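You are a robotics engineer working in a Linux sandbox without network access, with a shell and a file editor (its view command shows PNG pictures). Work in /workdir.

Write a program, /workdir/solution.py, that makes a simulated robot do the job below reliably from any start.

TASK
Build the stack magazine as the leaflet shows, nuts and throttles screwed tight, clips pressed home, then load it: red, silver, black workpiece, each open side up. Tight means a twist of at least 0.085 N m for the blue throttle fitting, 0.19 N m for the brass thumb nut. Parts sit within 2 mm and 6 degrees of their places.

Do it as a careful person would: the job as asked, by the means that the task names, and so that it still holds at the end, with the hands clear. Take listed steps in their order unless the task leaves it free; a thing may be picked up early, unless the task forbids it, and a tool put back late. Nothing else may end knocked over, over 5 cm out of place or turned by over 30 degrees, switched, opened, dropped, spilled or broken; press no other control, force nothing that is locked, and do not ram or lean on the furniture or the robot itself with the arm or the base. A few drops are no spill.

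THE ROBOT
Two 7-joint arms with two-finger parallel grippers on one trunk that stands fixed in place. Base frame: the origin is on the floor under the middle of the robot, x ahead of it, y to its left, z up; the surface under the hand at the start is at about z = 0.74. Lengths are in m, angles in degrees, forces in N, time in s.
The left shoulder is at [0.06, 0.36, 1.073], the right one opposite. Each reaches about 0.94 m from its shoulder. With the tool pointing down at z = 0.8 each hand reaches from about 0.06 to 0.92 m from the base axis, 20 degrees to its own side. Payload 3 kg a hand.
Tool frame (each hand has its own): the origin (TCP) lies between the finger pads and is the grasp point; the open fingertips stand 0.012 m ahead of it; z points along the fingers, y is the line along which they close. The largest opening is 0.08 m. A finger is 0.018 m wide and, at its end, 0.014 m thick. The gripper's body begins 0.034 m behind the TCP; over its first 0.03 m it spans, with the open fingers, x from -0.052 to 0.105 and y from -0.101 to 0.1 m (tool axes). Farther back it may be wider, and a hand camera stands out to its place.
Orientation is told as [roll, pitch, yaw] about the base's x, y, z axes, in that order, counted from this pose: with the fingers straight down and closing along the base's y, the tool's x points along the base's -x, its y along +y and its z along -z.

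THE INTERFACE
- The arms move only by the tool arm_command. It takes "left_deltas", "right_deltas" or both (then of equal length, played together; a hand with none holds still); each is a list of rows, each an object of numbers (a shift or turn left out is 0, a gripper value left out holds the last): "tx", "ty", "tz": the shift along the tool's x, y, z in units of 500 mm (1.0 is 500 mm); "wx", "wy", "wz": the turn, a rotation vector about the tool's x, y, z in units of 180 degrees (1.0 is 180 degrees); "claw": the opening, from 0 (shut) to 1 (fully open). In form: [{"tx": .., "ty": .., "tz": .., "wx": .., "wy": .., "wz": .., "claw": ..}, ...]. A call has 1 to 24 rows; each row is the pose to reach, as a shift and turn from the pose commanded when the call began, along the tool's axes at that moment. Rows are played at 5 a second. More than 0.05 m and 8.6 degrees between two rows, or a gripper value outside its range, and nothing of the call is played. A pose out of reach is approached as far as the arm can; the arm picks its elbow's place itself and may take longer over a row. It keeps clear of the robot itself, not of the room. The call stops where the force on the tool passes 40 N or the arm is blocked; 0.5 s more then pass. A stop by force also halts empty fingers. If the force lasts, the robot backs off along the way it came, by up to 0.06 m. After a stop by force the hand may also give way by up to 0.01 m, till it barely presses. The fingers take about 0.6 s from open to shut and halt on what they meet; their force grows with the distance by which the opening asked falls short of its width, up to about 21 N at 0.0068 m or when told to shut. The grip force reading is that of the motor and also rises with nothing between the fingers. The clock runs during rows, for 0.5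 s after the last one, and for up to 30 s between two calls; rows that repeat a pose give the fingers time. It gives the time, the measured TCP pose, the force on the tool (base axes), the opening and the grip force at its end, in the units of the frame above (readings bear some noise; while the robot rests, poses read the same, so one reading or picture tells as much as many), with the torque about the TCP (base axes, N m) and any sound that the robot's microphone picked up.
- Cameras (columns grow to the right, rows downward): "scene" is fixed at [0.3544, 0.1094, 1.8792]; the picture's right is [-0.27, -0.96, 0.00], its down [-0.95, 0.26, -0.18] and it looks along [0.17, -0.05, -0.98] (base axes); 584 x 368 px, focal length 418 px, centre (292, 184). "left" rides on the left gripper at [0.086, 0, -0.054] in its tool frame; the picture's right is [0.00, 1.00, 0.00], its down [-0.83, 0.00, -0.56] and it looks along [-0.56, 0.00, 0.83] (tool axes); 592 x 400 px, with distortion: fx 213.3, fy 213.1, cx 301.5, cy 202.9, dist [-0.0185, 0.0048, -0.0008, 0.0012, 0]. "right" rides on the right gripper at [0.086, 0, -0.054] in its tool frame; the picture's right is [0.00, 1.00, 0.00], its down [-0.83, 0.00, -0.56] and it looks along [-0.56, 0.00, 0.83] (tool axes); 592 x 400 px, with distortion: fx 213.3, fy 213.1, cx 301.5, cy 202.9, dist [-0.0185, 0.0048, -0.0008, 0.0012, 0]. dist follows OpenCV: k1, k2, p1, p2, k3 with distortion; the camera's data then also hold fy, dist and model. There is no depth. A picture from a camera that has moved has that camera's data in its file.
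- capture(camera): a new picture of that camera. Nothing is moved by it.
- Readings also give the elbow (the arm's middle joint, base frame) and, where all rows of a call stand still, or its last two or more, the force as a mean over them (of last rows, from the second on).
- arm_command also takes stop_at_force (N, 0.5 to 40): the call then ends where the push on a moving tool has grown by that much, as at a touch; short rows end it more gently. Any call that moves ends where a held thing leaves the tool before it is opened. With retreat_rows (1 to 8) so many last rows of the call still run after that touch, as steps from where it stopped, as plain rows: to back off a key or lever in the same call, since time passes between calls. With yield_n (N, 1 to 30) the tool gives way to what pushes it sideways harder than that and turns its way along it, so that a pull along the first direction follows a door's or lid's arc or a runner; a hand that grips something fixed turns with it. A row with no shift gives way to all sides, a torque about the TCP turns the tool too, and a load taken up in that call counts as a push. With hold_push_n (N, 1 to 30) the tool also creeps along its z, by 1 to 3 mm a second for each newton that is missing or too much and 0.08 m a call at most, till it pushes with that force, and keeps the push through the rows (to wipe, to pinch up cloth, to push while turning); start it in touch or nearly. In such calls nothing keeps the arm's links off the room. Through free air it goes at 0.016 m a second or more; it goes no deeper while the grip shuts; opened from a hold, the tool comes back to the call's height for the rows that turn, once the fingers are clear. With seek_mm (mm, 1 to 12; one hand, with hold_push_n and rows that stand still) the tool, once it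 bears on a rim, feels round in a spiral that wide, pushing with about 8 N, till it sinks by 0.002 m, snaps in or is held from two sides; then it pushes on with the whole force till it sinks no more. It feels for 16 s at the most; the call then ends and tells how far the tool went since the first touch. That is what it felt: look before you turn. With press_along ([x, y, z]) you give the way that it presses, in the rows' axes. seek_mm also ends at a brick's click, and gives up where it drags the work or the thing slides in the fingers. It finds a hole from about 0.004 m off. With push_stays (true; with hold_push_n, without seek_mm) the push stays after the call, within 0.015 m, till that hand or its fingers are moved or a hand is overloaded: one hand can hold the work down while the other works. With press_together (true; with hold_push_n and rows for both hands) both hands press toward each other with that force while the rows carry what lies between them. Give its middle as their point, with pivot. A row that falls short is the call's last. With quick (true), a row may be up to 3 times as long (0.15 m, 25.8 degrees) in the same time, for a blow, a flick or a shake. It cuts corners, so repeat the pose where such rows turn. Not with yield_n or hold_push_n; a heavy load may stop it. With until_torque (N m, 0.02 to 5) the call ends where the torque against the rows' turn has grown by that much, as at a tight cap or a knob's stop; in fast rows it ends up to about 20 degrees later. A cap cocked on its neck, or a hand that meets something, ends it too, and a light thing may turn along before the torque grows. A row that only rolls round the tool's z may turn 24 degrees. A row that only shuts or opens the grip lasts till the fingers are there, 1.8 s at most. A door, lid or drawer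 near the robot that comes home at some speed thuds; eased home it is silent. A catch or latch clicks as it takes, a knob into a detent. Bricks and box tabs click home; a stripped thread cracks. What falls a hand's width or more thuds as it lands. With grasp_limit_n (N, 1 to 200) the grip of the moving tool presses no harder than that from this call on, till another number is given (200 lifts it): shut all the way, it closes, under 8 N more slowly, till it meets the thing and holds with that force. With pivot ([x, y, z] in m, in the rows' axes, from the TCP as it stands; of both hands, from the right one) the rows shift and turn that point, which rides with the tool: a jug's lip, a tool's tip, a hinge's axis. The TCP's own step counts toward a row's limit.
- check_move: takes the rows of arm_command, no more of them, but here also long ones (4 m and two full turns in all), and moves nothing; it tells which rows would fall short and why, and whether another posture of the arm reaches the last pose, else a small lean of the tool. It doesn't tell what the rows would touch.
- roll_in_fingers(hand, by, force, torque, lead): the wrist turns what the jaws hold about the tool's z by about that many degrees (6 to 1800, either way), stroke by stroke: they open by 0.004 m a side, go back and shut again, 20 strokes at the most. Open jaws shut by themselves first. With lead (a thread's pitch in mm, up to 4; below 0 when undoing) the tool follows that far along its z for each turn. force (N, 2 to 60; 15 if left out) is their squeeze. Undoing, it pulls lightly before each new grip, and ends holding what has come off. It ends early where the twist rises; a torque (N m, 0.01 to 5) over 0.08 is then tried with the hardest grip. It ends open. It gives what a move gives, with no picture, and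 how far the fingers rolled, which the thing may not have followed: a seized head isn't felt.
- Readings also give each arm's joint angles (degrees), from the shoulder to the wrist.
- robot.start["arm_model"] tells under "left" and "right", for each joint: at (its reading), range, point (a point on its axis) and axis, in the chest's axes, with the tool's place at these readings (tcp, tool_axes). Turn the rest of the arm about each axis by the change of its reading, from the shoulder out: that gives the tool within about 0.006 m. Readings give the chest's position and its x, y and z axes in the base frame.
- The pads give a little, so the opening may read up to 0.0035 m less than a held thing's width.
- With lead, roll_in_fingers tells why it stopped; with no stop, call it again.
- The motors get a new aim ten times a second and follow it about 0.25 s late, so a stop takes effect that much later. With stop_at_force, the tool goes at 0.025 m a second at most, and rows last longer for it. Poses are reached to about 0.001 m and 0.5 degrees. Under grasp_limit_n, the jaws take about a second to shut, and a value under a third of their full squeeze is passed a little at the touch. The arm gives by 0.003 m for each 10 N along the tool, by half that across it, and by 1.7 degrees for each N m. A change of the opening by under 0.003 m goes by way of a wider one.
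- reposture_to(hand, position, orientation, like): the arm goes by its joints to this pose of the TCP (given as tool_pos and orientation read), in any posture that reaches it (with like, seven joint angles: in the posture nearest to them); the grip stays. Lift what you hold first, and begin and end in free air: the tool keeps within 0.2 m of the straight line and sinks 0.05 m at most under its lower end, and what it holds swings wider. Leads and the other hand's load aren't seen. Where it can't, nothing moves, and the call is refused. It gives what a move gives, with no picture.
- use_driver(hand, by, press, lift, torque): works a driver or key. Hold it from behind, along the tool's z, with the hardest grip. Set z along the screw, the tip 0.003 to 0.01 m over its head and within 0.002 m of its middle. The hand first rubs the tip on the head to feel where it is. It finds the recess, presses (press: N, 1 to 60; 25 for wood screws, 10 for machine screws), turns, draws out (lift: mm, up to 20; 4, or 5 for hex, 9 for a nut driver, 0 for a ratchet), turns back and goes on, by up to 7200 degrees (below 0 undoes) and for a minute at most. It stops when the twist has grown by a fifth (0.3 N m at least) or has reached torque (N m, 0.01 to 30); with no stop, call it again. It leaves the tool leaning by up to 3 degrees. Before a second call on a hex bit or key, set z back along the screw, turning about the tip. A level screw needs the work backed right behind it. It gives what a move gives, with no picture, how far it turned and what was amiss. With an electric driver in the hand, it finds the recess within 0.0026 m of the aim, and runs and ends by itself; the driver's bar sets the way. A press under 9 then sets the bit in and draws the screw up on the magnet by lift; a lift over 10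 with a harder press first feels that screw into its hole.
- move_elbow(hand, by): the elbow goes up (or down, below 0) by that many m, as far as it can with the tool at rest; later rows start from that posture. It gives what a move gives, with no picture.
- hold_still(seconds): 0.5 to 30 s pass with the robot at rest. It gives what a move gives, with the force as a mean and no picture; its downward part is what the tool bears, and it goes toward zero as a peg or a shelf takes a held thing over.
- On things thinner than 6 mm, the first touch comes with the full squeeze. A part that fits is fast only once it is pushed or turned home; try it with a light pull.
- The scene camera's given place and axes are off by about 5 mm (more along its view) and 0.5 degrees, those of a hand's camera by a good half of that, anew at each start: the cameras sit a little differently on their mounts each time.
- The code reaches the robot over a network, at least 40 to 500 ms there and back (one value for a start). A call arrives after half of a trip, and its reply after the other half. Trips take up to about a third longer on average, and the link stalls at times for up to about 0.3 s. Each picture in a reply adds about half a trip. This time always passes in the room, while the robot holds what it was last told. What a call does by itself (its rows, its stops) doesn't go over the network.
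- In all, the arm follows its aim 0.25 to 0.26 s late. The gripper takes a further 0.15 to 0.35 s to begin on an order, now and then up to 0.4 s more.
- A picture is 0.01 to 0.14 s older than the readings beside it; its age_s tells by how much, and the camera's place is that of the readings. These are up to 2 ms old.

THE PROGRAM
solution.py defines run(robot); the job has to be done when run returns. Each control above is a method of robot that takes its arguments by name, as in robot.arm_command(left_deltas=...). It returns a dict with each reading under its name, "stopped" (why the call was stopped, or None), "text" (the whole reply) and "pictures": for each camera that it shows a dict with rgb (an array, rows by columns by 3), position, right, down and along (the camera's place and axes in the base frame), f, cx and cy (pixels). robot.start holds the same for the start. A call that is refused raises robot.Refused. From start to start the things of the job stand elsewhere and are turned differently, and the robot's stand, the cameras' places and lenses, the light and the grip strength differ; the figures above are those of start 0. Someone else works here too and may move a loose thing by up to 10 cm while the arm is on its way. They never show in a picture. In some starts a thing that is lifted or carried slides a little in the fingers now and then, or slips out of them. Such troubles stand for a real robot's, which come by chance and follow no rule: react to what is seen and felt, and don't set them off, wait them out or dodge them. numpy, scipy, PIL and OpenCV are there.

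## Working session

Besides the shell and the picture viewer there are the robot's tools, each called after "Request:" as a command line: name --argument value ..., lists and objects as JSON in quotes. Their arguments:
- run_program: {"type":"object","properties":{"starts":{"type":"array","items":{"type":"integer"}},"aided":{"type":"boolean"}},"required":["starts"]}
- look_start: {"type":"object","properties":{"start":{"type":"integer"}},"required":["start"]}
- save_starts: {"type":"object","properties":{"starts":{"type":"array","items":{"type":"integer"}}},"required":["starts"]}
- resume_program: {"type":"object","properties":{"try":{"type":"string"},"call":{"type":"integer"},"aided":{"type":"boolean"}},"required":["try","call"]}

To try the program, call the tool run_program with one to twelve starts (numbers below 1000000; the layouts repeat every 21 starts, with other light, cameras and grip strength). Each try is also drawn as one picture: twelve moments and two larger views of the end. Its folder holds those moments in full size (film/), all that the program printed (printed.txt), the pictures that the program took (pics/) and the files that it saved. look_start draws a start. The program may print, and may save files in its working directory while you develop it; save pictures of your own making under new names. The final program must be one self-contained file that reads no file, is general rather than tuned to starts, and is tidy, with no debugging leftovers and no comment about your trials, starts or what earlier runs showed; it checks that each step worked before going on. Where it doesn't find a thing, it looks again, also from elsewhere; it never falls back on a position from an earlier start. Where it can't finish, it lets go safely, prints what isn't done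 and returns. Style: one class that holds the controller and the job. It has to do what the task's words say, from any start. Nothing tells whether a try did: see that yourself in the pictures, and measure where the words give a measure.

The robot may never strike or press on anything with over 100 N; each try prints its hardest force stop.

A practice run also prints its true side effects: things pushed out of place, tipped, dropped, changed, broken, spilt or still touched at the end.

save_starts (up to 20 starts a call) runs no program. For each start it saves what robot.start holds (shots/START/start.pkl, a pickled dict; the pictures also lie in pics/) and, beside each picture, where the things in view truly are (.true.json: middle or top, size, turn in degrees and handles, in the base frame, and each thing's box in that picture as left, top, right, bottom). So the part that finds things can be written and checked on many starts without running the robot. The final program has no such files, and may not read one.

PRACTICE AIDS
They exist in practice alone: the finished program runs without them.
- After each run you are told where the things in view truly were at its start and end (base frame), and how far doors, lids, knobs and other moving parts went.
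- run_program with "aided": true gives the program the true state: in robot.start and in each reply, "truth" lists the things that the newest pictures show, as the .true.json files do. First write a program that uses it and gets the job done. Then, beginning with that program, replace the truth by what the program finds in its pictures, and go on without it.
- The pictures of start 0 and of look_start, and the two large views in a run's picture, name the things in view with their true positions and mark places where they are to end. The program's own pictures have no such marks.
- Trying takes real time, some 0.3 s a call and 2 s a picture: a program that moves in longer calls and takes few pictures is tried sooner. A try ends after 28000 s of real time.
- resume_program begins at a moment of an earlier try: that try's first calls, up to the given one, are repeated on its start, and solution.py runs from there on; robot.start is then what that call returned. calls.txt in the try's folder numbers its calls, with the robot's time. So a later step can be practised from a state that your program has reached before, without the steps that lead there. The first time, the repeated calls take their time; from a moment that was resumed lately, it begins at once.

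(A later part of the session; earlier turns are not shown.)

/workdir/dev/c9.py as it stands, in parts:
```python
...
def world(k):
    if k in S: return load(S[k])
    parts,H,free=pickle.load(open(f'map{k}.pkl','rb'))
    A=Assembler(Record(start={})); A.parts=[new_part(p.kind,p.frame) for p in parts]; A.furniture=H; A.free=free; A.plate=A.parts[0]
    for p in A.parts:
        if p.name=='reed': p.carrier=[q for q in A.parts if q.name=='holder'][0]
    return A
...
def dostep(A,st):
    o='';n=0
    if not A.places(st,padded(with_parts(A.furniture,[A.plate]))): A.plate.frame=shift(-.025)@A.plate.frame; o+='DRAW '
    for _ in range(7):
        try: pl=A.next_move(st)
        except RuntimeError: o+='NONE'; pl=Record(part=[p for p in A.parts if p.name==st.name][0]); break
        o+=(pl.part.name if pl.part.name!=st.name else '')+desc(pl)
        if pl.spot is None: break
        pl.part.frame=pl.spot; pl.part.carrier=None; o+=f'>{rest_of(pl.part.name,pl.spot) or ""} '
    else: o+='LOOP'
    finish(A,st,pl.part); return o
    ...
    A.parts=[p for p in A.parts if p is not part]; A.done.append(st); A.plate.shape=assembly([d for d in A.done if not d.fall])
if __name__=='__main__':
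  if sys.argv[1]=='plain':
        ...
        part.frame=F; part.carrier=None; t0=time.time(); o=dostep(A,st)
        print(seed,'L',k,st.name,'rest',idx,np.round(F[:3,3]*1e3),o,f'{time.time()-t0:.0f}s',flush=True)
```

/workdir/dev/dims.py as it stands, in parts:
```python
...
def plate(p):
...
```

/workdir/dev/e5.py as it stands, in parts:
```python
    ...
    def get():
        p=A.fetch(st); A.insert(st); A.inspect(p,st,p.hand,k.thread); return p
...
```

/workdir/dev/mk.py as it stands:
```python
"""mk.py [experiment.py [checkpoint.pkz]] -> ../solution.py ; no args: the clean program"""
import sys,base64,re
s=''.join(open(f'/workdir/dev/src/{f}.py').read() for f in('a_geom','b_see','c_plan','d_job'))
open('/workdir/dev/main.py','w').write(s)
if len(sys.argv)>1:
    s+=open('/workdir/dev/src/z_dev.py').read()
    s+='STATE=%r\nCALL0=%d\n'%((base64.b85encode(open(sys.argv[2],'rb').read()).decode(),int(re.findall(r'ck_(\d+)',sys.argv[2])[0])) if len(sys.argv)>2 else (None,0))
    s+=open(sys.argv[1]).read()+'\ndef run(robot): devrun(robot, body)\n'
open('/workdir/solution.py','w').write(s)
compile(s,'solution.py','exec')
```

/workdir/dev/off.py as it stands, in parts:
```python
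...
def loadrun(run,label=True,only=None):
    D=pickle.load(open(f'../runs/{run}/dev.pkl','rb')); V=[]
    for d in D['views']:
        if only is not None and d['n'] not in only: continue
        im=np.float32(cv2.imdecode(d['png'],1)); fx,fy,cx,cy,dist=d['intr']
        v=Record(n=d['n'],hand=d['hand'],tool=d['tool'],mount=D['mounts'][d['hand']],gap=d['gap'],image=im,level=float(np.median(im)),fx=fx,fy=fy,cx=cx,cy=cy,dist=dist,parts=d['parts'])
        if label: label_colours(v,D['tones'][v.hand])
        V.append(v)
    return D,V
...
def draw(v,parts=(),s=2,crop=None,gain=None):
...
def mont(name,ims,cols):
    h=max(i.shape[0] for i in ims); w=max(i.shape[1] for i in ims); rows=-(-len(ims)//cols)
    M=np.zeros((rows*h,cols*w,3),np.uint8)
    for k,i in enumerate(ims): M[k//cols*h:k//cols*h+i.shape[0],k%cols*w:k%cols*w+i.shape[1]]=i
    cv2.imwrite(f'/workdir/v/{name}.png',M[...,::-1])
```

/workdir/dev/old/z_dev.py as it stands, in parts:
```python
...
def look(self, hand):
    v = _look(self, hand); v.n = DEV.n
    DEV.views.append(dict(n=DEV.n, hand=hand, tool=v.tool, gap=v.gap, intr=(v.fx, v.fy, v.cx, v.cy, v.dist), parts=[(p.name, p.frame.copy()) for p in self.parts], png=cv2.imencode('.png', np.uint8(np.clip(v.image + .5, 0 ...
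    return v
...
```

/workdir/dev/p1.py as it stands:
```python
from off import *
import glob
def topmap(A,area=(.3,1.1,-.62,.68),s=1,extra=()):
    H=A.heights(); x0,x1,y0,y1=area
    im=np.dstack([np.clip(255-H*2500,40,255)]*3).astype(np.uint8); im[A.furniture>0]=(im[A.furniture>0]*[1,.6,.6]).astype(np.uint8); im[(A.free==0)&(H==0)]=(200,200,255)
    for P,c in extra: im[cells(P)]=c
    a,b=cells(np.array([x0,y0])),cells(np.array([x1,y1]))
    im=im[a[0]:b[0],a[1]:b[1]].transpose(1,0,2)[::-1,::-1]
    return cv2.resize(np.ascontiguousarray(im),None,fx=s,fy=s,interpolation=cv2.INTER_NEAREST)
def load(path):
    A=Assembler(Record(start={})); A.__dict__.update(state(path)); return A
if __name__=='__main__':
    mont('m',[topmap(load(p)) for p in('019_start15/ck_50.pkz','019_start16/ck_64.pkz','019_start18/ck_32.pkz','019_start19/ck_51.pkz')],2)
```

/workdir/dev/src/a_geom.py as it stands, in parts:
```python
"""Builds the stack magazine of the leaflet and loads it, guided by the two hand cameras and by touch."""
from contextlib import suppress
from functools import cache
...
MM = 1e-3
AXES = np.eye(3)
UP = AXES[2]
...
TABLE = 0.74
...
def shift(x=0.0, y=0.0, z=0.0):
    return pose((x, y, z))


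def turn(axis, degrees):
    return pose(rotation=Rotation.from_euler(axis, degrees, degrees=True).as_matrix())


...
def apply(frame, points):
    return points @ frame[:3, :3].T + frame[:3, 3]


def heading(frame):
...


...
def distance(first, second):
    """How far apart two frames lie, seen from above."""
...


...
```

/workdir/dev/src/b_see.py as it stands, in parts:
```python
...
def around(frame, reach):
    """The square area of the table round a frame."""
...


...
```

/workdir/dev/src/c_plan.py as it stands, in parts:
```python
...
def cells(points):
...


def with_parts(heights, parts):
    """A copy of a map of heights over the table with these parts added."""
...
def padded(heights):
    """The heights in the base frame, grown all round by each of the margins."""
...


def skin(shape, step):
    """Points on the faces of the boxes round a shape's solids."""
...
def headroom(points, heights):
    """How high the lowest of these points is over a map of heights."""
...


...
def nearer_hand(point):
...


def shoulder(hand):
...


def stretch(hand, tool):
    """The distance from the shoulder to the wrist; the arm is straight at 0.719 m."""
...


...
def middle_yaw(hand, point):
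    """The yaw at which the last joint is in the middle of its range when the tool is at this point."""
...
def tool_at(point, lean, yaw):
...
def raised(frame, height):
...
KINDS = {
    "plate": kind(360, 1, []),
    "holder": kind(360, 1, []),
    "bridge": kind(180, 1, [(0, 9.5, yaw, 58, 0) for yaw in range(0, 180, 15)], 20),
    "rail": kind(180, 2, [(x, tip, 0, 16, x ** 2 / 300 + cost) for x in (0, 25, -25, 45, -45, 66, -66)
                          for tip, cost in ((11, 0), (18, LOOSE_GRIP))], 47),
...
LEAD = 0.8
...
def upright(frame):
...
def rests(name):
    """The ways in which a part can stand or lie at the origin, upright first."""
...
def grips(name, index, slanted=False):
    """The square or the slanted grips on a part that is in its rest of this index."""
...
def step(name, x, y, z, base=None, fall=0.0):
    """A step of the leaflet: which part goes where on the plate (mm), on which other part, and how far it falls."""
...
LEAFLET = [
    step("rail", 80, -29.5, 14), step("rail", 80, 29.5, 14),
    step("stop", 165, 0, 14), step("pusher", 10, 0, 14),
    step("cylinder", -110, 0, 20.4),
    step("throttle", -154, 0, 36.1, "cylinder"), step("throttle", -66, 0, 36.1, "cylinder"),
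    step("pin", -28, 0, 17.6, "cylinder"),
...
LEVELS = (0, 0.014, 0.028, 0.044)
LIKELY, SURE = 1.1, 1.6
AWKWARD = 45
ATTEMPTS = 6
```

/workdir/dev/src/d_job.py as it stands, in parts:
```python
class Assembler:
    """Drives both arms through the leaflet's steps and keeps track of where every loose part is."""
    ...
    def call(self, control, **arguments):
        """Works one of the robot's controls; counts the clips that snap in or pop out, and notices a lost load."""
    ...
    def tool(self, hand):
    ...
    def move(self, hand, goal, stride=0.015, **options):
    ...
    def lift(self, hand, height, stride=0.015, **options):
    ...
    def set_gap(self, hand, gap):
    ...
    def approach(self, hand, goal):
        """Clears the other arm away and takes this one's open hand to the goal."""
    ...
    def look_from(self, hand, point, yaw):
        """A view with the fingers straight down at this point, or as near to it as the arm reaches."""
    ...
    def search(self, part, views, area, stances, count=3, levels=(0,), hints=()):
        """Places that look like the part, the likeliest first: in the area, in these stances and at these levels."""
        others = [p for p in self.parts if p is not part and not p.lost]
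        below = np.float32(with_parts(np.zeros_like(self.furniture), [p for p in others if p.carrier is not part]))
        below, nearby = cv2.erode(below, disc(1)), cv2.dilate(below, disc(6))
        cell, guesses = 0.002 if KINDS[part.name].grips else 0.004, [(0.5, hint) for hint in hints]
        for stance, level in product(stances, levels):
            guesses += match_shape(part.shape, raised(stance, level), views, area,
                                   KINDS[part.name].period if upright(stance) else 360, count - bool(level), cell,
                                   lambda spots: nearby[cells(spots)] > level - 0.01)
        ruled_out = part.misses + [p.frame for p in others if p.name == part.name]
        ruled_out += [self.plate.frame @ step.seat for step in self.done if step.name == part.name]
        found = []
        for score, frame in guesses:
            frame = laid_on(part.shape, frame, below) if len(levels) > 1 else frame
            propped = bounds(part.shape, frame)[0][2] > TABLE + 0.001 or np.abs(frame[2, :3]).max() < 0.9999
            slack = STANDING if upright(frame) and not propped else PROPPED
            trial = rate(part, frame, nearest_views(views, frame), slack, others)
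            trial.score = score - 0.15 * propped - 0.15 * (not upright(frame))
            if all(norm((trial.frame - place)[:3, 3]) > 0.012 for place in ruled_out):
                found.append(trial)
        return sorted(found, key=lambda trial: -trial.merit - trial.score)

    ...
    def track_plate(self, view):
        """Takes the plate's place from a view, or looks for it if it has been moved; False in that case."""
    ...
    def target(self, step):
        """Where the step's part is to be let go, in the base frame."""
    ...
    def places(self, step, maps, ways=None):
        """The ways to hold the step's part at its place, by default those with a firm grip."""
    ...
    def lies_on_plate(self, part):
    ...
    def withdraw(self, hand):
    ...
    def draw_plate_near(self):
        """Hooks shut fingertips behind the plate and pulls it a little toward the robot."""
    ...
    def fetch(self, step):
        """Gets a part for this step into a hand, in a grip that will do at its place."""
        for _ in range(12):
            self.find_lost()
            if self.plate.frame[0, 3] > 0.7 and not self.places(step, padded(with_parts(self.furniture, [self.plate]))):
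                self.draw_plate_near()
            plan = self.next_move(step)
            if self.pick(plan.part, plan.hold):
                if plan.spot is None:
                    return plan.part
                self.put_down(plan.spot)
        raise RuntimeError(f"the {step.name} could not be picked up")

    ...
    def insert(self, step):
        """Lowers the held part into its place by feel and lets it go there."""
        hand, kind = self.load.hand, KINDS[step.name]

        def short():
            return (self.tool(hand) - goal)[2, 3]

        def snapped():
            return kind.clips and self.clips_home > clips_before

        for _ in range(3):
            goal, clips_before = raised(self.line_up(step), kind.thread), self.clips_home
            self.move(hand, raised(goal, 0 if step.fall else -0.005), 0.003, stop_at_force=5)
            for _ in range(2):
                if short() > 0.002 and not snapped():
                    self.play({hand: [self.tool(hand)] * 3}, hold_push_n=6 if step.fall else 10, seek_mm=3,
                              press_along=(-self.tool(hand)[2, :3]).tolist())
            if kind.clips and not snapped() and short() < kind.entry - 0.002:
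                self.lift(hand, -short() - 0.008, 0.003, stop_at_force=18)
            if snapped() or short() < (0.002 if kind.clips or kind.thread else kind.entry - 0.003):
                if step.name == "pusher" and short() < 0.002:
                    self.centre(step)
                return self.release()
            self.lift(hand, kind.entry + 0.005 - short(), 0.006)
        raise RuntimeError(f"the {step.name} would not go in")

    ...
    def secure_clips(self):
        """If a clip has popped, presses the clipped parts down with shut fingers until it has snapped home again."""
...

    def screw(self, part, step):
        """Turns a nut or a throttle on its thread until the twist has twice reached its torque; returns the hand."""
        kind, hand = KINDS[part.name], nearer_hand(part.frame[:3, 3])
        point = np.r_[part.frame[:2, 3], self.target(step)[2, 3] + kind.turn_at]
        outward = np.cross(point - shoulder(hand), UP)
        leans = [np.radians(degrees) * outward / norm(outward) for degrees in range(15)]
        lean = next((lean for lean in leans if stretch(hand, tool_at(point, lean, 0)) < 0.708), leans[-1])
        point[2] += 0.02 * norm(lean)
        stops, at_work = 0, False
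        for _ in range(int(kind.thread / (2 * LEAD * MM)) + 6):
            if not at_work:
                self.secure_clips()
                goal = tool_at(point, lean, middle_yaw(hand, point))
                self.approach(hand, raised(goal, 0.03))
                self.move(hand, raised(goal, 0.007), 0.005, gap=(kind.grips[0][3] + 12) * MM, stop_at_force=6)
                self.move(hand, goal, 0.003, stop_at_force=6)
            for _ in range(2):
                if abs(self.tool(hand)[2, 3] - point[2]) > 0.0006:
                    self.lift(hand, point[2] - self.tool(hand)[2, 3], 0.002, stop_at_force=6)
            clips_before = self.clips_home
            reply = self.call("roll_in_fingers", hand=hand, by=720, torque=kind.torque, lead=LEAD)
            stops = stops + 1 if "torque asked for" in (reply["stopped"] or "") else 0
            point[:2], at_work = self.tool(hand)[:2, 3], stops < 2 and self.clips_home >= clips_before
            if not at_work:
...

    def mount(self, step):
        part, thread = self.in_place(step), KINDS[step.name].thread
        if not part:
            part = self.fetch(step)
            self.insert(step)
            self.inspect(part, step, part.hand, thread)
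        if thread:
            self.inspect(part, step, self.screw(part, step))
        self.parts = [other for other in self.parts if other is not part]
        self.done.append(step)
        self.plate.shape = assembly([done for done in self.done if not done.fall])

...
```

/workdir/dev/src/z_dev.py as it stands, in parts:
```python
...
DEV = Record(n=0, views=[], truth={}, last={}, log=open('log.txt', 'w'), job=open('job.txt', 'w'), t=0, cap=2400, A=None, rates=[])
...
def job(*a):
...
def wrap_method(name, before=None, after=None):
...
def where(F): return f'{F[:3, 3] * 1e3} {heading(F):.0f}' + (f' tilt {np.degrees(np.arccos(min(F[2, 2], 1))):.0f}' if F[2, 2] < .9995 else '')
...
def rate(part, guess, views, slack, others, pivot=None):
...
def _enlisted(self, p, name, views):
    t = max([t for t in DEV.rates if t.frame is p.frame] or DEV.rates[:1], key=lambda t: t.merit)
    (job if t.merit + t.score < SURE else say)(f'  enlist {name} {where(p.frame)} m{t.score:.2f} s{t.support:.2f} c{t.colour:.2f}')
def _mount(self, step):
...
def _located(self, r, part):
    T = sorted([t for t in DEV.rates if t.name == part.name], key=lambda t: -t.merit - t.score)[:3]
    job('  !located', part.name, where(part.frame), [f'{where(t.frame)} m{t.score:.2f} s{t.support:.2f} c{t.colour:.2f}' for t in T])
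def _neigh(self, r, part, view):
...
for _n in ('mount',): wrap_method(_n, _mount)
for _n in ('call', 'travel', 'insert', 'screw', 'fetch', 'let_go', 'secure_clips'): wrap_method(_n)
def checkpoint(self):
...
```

```bash
cd /workdir/dev; cat > ed.py <<'E'
def sub(p,old,new,cnt=1):
    s=open(p).read(); assert s.count(old)>=1,(p,old[:60]); open(p,'w').write(s.replace(old,new,cnt))
def between(p,a,b,new):
    s=open(p).read(); i=s.index(a); j=s.index(b,i); open(p,'w').write(s[:i]+new+s[j:])
A,B,C,D,Z=(f'/workdir/dev/src/{f}.py' for f in('a_geom','b_see','c_plan','d_job','z_dev'))
E
python - <<'E'
from ed import *
sub(A,'''from contextlib''','''import re
from contextlib''')
sub(D,'''            trial.score = score - 0.15 * propped - 0.15 * (not upright(frame))
''','''            sunk = -np.median([headroom(point[None], TABLE + below) for point in apply(trial.frame, base_of(part, frame))])
            trial.score = score - 0.15 * propped - 0.15 * (not upright(frame)) - 0.3 * (sunk > 0.006)
''')
sub(D,'''            sunk = -np.median([headroom(point[None], TABLE + below) for point in apply(trial.frame, base_of(part, frame))])
''','''            points = apply(trial.frame, skin(part.shape, 0.01))
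            sunk = TABLE + np.median(below[cells(points)]) - points[:, 2].min()
''')
between(D,"    def screw(","    def mount(",'''    def straddle(self, part, hand, height):
        """Brings the open fingers down on either side of a nut or a throttle, as upright as the arm's reach allows."""
        point = np.r_[part.frame[:2, 3], height]
        outward = np.cross(point - shoulder(hand), UP)
        leans = [np.radians(degrees) * outward / norm(outward) for degrees in range(15)]
        lean = next((lean for lean in leans if stretch(hand, tool_at(point, lean, 0)) < 0.708), leans[-1])
        goal = raised(tool_at(point, lean, middle_yaw(hand, point)), 0.02 * norm(lean))
        self.approach(hand, raised(goal, 0.03))
        self.move(hand, raised(goal, 0.012), 0.005, gap=(KINDS[part.name].grips[0][3] + 14) * MM, stop_at_force=6)
        self.move(hand, goal, 0.003, stop_at_force=6)
        return goal[2, 3] - height

    def screw(self, part, step):
        """Turns a nut or a throttle on its thread until the twist has twice reached its torque; returns the hand."""
        kind, hand, seat = KINDS[part.name], nearer_hand(part.frame[:3, 3]), self.target(step)[2, 3]
        stops, extra = 0, None
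        for _ in range(int(kind.thread / (2 * LEAD * MM)) + 6):
            height = seat + kind.turn_at + max(part.frame[2, 3] - seat, 0) / 2
            if extra is None:
                self.secure_clips()
                extra = self.straddle(part, hand, height)
            for _ in range(2):
                if abs(height + extra - self.tool(hand)[2, 3]) > 0.0006:
                    self.lift(hand, height + extra - self.tool(hand)[2, 3], 0.002, stop_at_force=6)
            start, clips_before = self.tool(hand), self.clips_home
            reply = self.call("roll_in_fingers", hand=hand, by=720, force=60, torque=kind.torque, lead=LEAD)
            drift, told = shift(*(self.tool(hand) - start)[:2, 3]), reply["stopped"] or ""
            self.plate.frame = drift @ self.plate.frame
            part.frame = raised(drift @ part.frame, -float(reply.get("fingers rolled", 0)) / 360 * LEAD * MM)
            slip = re.search(r"at about ([\\d.]+) N m", told)
            stops += "torque asked for" in told or bool(slip and float(slip[1]) >= 0.9 * kind.torque)
            amiss = told and not slip and "torque asked for" not in told
            if stops == 2 or amiss or self.clips_home < clips_before:
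                break
        self.set_gap(hand, (kind.grips[0][3] + 14) * MM)
        self.withdraw(hand)
        if stops < 2:
            raise RuntimeError(f"the {part.name} did not come tight")
        return hand

    def inspect(self, part, step, hand, highest=0.0):
        """Checks with the camera that the part sits at its place, or at most this much over it."""
        if step.fall:
            point = self.target(step)[:3, 3]
            yaw = middle_yaw(hand, point)
            view = self.look_from(hand, point + UP * 0.06 + apply(turn("z", yaw), 0.086 * AXES[0]), yaw)
        else:
            view = self.look(hand)
        self.track_plate(view)
        seat, others = self.plate.frame @ step.seat, [] if step.fall else self.others(part)
        trials = [rate(part, raised(seat, rise), [view], (1.5, 1.5, 2, 1.5, 1.5, 2), others)
                  for rise in (highest, 0, 0.004, 0.008)]
        best = max(trials, key=lambda trial: trial.merit + 0.1 * (trial is trials[0]))
        part.lost = best.colour < 0.3 or (best.merit < 0.95 and not step.fall)
        if part.lost:
            raise RuntimeError(f"the {part.name} did not stay in its place")
        part.frame = best.frame
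        off = max(distance(best.frame, seat), best.frame[2, 3] - seat[2, 3] - highest)
        if best.support > 0.35 and off > (0.012 if step.fall else 0.0025):
            raise RuntimeError(f"the {part.name} does not sit home")

    def in_place(self, step):
        """A part that already sits in the step's place, or on its thread there, after an earlier attempt."""
        point, thread = self.target(step)[:3, 3], KINDS[step.name].thread
        for part in self.parts:
            if part.name == step.name and distance(part.frame, self.target(step)) < 0.03:
                hand = nearer_hand(point)
                self.look_from(hand, point + UP * (0.09 + thread), middle_yaw(hand, point))
                with suppress(RuntimeError):
                    self.inspect(part, step, hand, thread)
                    return part
        return None

''')
# simpler screw: one straddle per attempt, mishaps go back through mount
between(D,"        stops, extra = 0, None\n","            for _ in range(2):\n                if abs(height",'''        self.secure_clips()
        stops, spare = 0, self.straddle(part, hand, seat + kind.turn_at + kind.thread / 2)
        for _ in range(int(kind.thread / (2 * LEAD * MM)) + 6):
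            height = seat + kind.turn_at + max(part.frame[2, 3] - seat, 0) / 2 + spare
''')
s=open(D).read().replace("height + extra - self.tool","height - self.tool"); open(D,'w').write(s)
sub(D,'''        """Brings the open fingers down on either side of a nut or a throttle, as upright as the arm's reach allows."""''','''        """Brings the open fingers down round a nut or a throttle; returns how much higher they stay if they must lean."""''')
sub(D,"            if stops == 2 or amiss or self.clips_home < clips_before:\n                break","            if stops == 2 or amiss or self.clips_home < clips_before:\n                break")
sub(Z,"for _n in ('call', 'travel',","for _n in ('draw_plate_near',): wrap_method(_n, lambda s: job('  !draw plate'))\nfor _n in ('call', 'travel',")
sub(Z,"job('  !located', part.name, where(part.frame),","job('  !located' if not part.lost else '  !NOT located', part.name, where(part.frame),")
E
python - <<'E'
import pickle
print([l for l in open('/workdir/runs/019_start18/calls.txt')][166:169])
E
grep -n "fingers rolled" src/z_dev.py | cut -c1-150; export OMP_NUM_THREADS=1 OPENBLAS_NUM_THREADS=1; (python c9.py plain 0 1 2 3 4 5 6 7 8 9 > o1 &  python c9.py plain 10 11 12 13 14 15 16 17 18 19 > o2; wait); cat o1 o2 | cut -c1-220
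```

```text
['167 399.9 s arm_command\n', '168 468.5 s roll_in_fingers\n', '169 472.9 s arm_command\n']
34:                if name == 'roll_in_fingers': job('  roll', r.get('fingers rolled'), r.get('strokes'), np.array(r[h + '_tool_pos']) * 1e3, st[:70],
0 8 rail:l0S19(34)> r0(3)
1 6 
2 15 rail:l50x45S24(60)> r0(2)
3 33 rail:l0(16)> r0(4) rail:l20(63)> r20x-45(45) sens:l0(15)> r10(5)
4 7 rail:l0S19(38)> r10(6) sens:l0(15)> r10(4)
5 9 push:l0(20)> l0(8) sens:l10(27)> r10(5)
6 8 push:l30(35)> r0(9)
7 10 stop:l40(30)> l0(5) cyli:l30(18)> r0(2) sens:r0(14)> l10(4)
8 14 rail:l0(16)> r0(4) stop:l0(17)> r0(6) sens:l0(15)> r10(4) brid:tuber10(51)> r50(39)> l10(5)
9 6 sens:l0(15)> r10(4)
10 10 cyli:l20(17)> r0(2)
11 10 push:l0(21)> l0(9)
12 9 rail:l10x-45(28)> l10(8)
13 7 
14 9 sens:l0(15)> r10(4)
15 10 rail:DRAW l10x-25(27)> r0(3) stop:l0(16)> r0(5) cyli:l0(13)> l0(2) sens:l0(15)> r10(4)
16 7 rail:l20x-25(21)> r0(2) stop:l0(17)> r0(5)
17 11 rail:l10x-25(26)> r0(3) stop:tuber0(18)> r0(6)
18 8 rail:l10x-25S27(40)> r0(2) stop:l0(17)> r0(5)
19 18 rail:l10x-45S27(55)> r10(5) cyli:l0(13)> l0(2) sens:l0(15)> r10(4)
```

```bash
cd /workdir/dev; export OMP_NUM_THREADS=1 OPENBLAS_NUM_THREADS=1; cat > p6.py <<'E'
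from c9 import *
for k in range(20):
    A=world(k); o=[]
    for dx in (0,-.025):
        A.plate.frame=shift(dx)@A.plate.frame
        maps=padded(with_parts(A.furniture,[A.plate]))
        c=[(P[0].cost if P else 99) for P in (A.places(st,maps) for st in LEAFLET[:15])]
        o.append(f'{LEAFLET[int(np.argmax(c))].name}{np.argmax(c)}:{max(c):.1f}')
        if max(c)<4: break
    print(k,round(world(k).plate.frame[0,3],3),*o,end=' | ')
E
python p6.py
```

```text
0 0.7 rail1:1.3 | 1 0.67 reed9:1.1 | 2 0.7 stop2:1.1 | 3 0.788 rail1:18.0 rail1:3.3 | 4 0.768 pusher3:3.2 | 5 0.707 rail1:1.1 | 6 0.742 rail1:1.8 | 7 0.5 stop2:1.0 | 8 0.729 pusher3:1.3 | 9 0.701 stop2:1.1 | 10 0.588 stop2:1.1 | 11 0.541 reed9:1.1 | 12 0.747 rail1:3.6 | 13 0.723 rail1:2.0 | 14 0.714 reed9:1.1 | 15 0.746 rail1:99.0 stop2:1.1 | 16 0.74 reed10:1.2 | 17 0.75 pusher3:1.8 | 18 0.719 stop2:1.1 | 19 0.756 pusher3:2.3 | 
```

```bash
cd /workdir/dev; python - <<'E'
from ed import *
sub(D,'''            if self.plate.frame[0, 3] > 0.7 and not self.places(step, padded(with_parts(self.furniture, [self.plate]))):
                self.draw_plate_near()
''','''            places = self.places(step, padded(with_parts(self.furniture, [self.plate])))
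            if self.plate.frame[0, 3] > 0.7 and all(place.cost > CRAMPED for place in places):
                self.draw_plate_near()
''')
sub(C,"AWKWARD = 45","CRAMPED, AWKWARD = 8, 45")
s=open('c9.py').read().replace("if not A.places(st,padded(with_parts(A.furniture,[A.plate]))):","if all(p.cost>CRAMPED for p in A.places(st,padded(with_parts(A.furniture,[A.plate])))):"); open('c9.py','w').write(s)
E
cat > e6.py <<'E'
DEV.cap=2300
_screw=Assembler.screw
def screw(A,part,step):
    h=_screw(A,part,step)
    if len(A.done) in (6,13):
        k=KINDS[part.name]; A.straddle(part,h,A.target(step)[2,3]+k.turn_at)
        job('  probe'); A.call('roll_in_fingers',hand=h,by=200,force=60,torque=k.torque*1.5,lead=.8)
        A.set_gap(h,.04); A.withdraw(h)
    return h
Assembler.screw=screw
def body(A): A.run()
E
export OMP_NUM_THREADS=1 OPENBLAS_NUM_THREADS=1
cat > t2.py <<'E'
# offline test of locate's search on recorded views
from p1 import *
import glob
def test(run,name,ns,ck,at=None):
    A=load(f'{run}/{ck}'); D,V=loadrun(run,only=ns); A.tones=D['tones']
    part=[p for p in A.parts if p.name==name]
    last=[F for n,F in V[0].parts if n==name]
    part=max(part,key=lambda p:min(norm((p.frame-F)[:3,3]) for F in last)); part.lost=True
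    F=[F for F in last if all(norm((p.frame-F)[:3,3])>.003 for p in A.parts if p.name==name)]
    if F: part.frame=F[0]
    t0=time.time()
    hints=[shift(x,y)@part.frame for x,y in product((0,-.009,.009),repeat=2) if A.lies_on_plate(part)]
    T=A.search(part,V,around(part.frame,.2),rests(name),3,LEVELS,hints)
    print(run,name,len(V),len(T),f'{time.time()-t0:.0f}s')
    for t in T[:4]: print('   ',(t.frame[:3,3]*1e3).round(),round(heading(t.frame)),'tilt',round(np.degrees(np.arccos(t.frame[2,2]))),f'm{t.score:.2f} s{t.support:.2f} c{t.colour:.2f}')
    return [draw(v,[(name,T[0].frame)],1) for v in V[:3]]
if __name__=='__main__':
    ims=[]
    for f in sorted(glob.glob('../runs/*/job.txt')):
        run=f.split('/')[2]; L=open(f).read().split('\n'); seen=set()
        for i,l in enumerate(L):
            if '!located' in l and 'plate' not in l:
                n=int(l[1:l.index(']')]); name=l.split('!located ')[1].split(' [')[0]
                ns=[d['n'] for d in pickle.load(open(f'../runs/{run}/dev.pkl','rb'))['views'] if d['n']<=n][-3:]
                if ns[-1]-ns[0]<4: continue
                ck=max((int(c.split('_')[-1][:-4]) for c in glob.glob(f'../runs/{run}/ck_*') if int(c.split('_')[-1][:-4])<ns[0]))
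                ims+=test(run,name,ns,f'ck_{ck}.pkz')[1:2]; print('   was',l[l.index('[',3):][:40])
    mont('m',ims,3)
E
python t2.py 2>&1 | cut -c1-120
```

```text
017_start13 pusher 3 42 8s
    [494. 387. 740.] 50 tilt 0 m1.00 s0.72 c0.90
    [494. 387. 761.] 92 tilt 178 m0.92 s0.56 c0.98
    [481. 403. 762.] -131 tilt 91 m0.62 s0.27 c0.93
    [477. 398. 763.] 49 tilt 91 m0.62 s0.27 c0.91
   was [493.9 386.7 740. ] 50 ['[493.9 386.7 74
017_start14 rail 3 36 5s
    [712. 206. 749.] 84 tilt 7 m0.64 s0.77 c0.99
    [709. 169. 753.] 84 tilt 5 m0.54 s0.40 c0.74
    [704. 209. 749.] 79 tilt 68 m0.26 s0.27 c0.93
    [693. 170. 765.] 80 tilt 71 m0.35 s0.27 c0.60
   was [712.3 208.8 776.1] 100 tilt 173 ['[712.
018_start0 nut 3 27 3s
    [606.   4. 740.] 0 tilt 0 m1.14 s0.88 c0.86
    [609.   1. 767.] 91 tilt 162 m0.96 s0.31 c0.84
    [617.   4. 756.] -179 tilt 97 m0.89 s0.34 c0.84
    [669.  39. 828.] -96 tilt 165 m0.59 s0.20 c0.53
   was [605.6   3.9 740. ] 0 ['[605.6   3.9 740
018_start0 nut 3 27 3s
    [630.  47. 761.] -123 tilt 178 m0.93 s0.69 c0.83
    [630.  47. 740.] 0 tilt 0 m0.90 s0.47 c0.75
    [634.  56. 753.] -121 tilt 92 m0.72 s0.36 c0.78
    [667.  33. 808.] 0 tilt 6 m0.81 s0.19 c0.35
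   was [630.   47.3 761.1] -118 tilt 178 ['[630
018_start13 rail 3 27 4s
    [886. 382. 748.] -166 tilt 90 m0.91 s0.80 c1.00
    [874. 393. 740.] 13 tilt 0 m0.74 s0.18 c0.93
    [944. 425. 748.] 13 tilt 90 m0.33 s0.37 c0.74
    [886. 403. 740.] 19 tilt 0 m0.48 s0.10 c0.85
   was [885.6 382.3 748.1] -166 tilt 90 ['[885.
018_start13 rail 3 27 5s
    [607. 108. 815.] 1 tilt 90 m0.87 s0.73 c0.98
    [696. -19. 788.] -84 tilt 129 m0.34 s0.47 c0.85
    [689. -23. 774.] 100 tilt 28 m0.52 s0.16 c0.67
    [707. -27. 788.] -85 tilt 97 m0.50 s0.16 c0.66
   was [691.5 -36.3 753.1] 100 tilt 75 ['[606.9
018_start4 bridge 3 36 9s
    [ 894. -377.  740.] 24 tilt 0 m1.12 s0.63 c0.93
    [ 894. -377.  747.] -51 tilt 179 m0.44 s0.71 c0.82
    [ 948. -353.  740.] 24 tilt 0 m0.41 s0.14 c0.56
    [ 886. -367.  778.] -77 tilt 92 m0.41 s0.15 c0.41
   was [ 893.8 -377.2  740. ] 24 ['[ 893.8 -377
019_start10 silver workpiece 3 27 4s
    [ 421. -182.  740.] 0 tilt 0 m1.21 s0.68 c0.83
    [ 421. -182.  761.] 163 tilt 178 m1.06 s0.50 c0.80
    [ 557. -125.  752.] 0 tilt 11 m0.65 s0.19 c0.78
    [ 408. -182.  752.] 0 tilt 86 m0.45 s0.27 c0.82
   was [ 421.1 -181.6  740. ] -0 ['[ 421.1 -181
019_start10 silver workpiece 3 27 4s
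    [ 421. -182.  740.] 0 tilt 0 m1.22 s0.67 c0.82
    [ 421. -182.  762.] 98 tilt 178 m1.07 s0.50 c0.80
    [ 557. -124.  752.] 0 tilt 11 m0.63 s0.15 c0.78
    [ 433. -187.  754.] 159 tilt 96 m0.45 s0.29 c0.83
   was [ 421.1 -181.7  740. ] -0 ['[ 421.1 -181
019_start16 rail 3 24 6s
    [713. 234. 748.] 79 tilt 89 m0.94 s0.85 c1.00
    [727. 231. 740.] 79 tilt 0 m0.73 s0.23 c0.96
    [891. 238. 766.] 174 tilt 8 m0.69 s0.29 c0.72
    [888. 238. 767.] 174 tilt 7 m0.70 s0.31 c0.62
   was [712.8 233.9 747.7] 79 tilt 89 ['[712.8 
019_start19 rail 3 21 5s
    [979. 312. 740.] 55 tilt 0 m0.81 s0.92 c0.99
    [970. 320. 753.] 61 tilt 91 m0.63 s0.46 c0.98
    [961. 325. 748.] 58 tilt 94 m0.63 s0.23 c0.65
    [961. 315. 740.] 55 tilt 0 m0.64 s0.27 c0.59
   was [979.2 312.3 740. ] 55 ['[979.2 312.3 74
```

```bash
cd /workdir/dev; python mk.py e6.py
```

```text
(no output)
```

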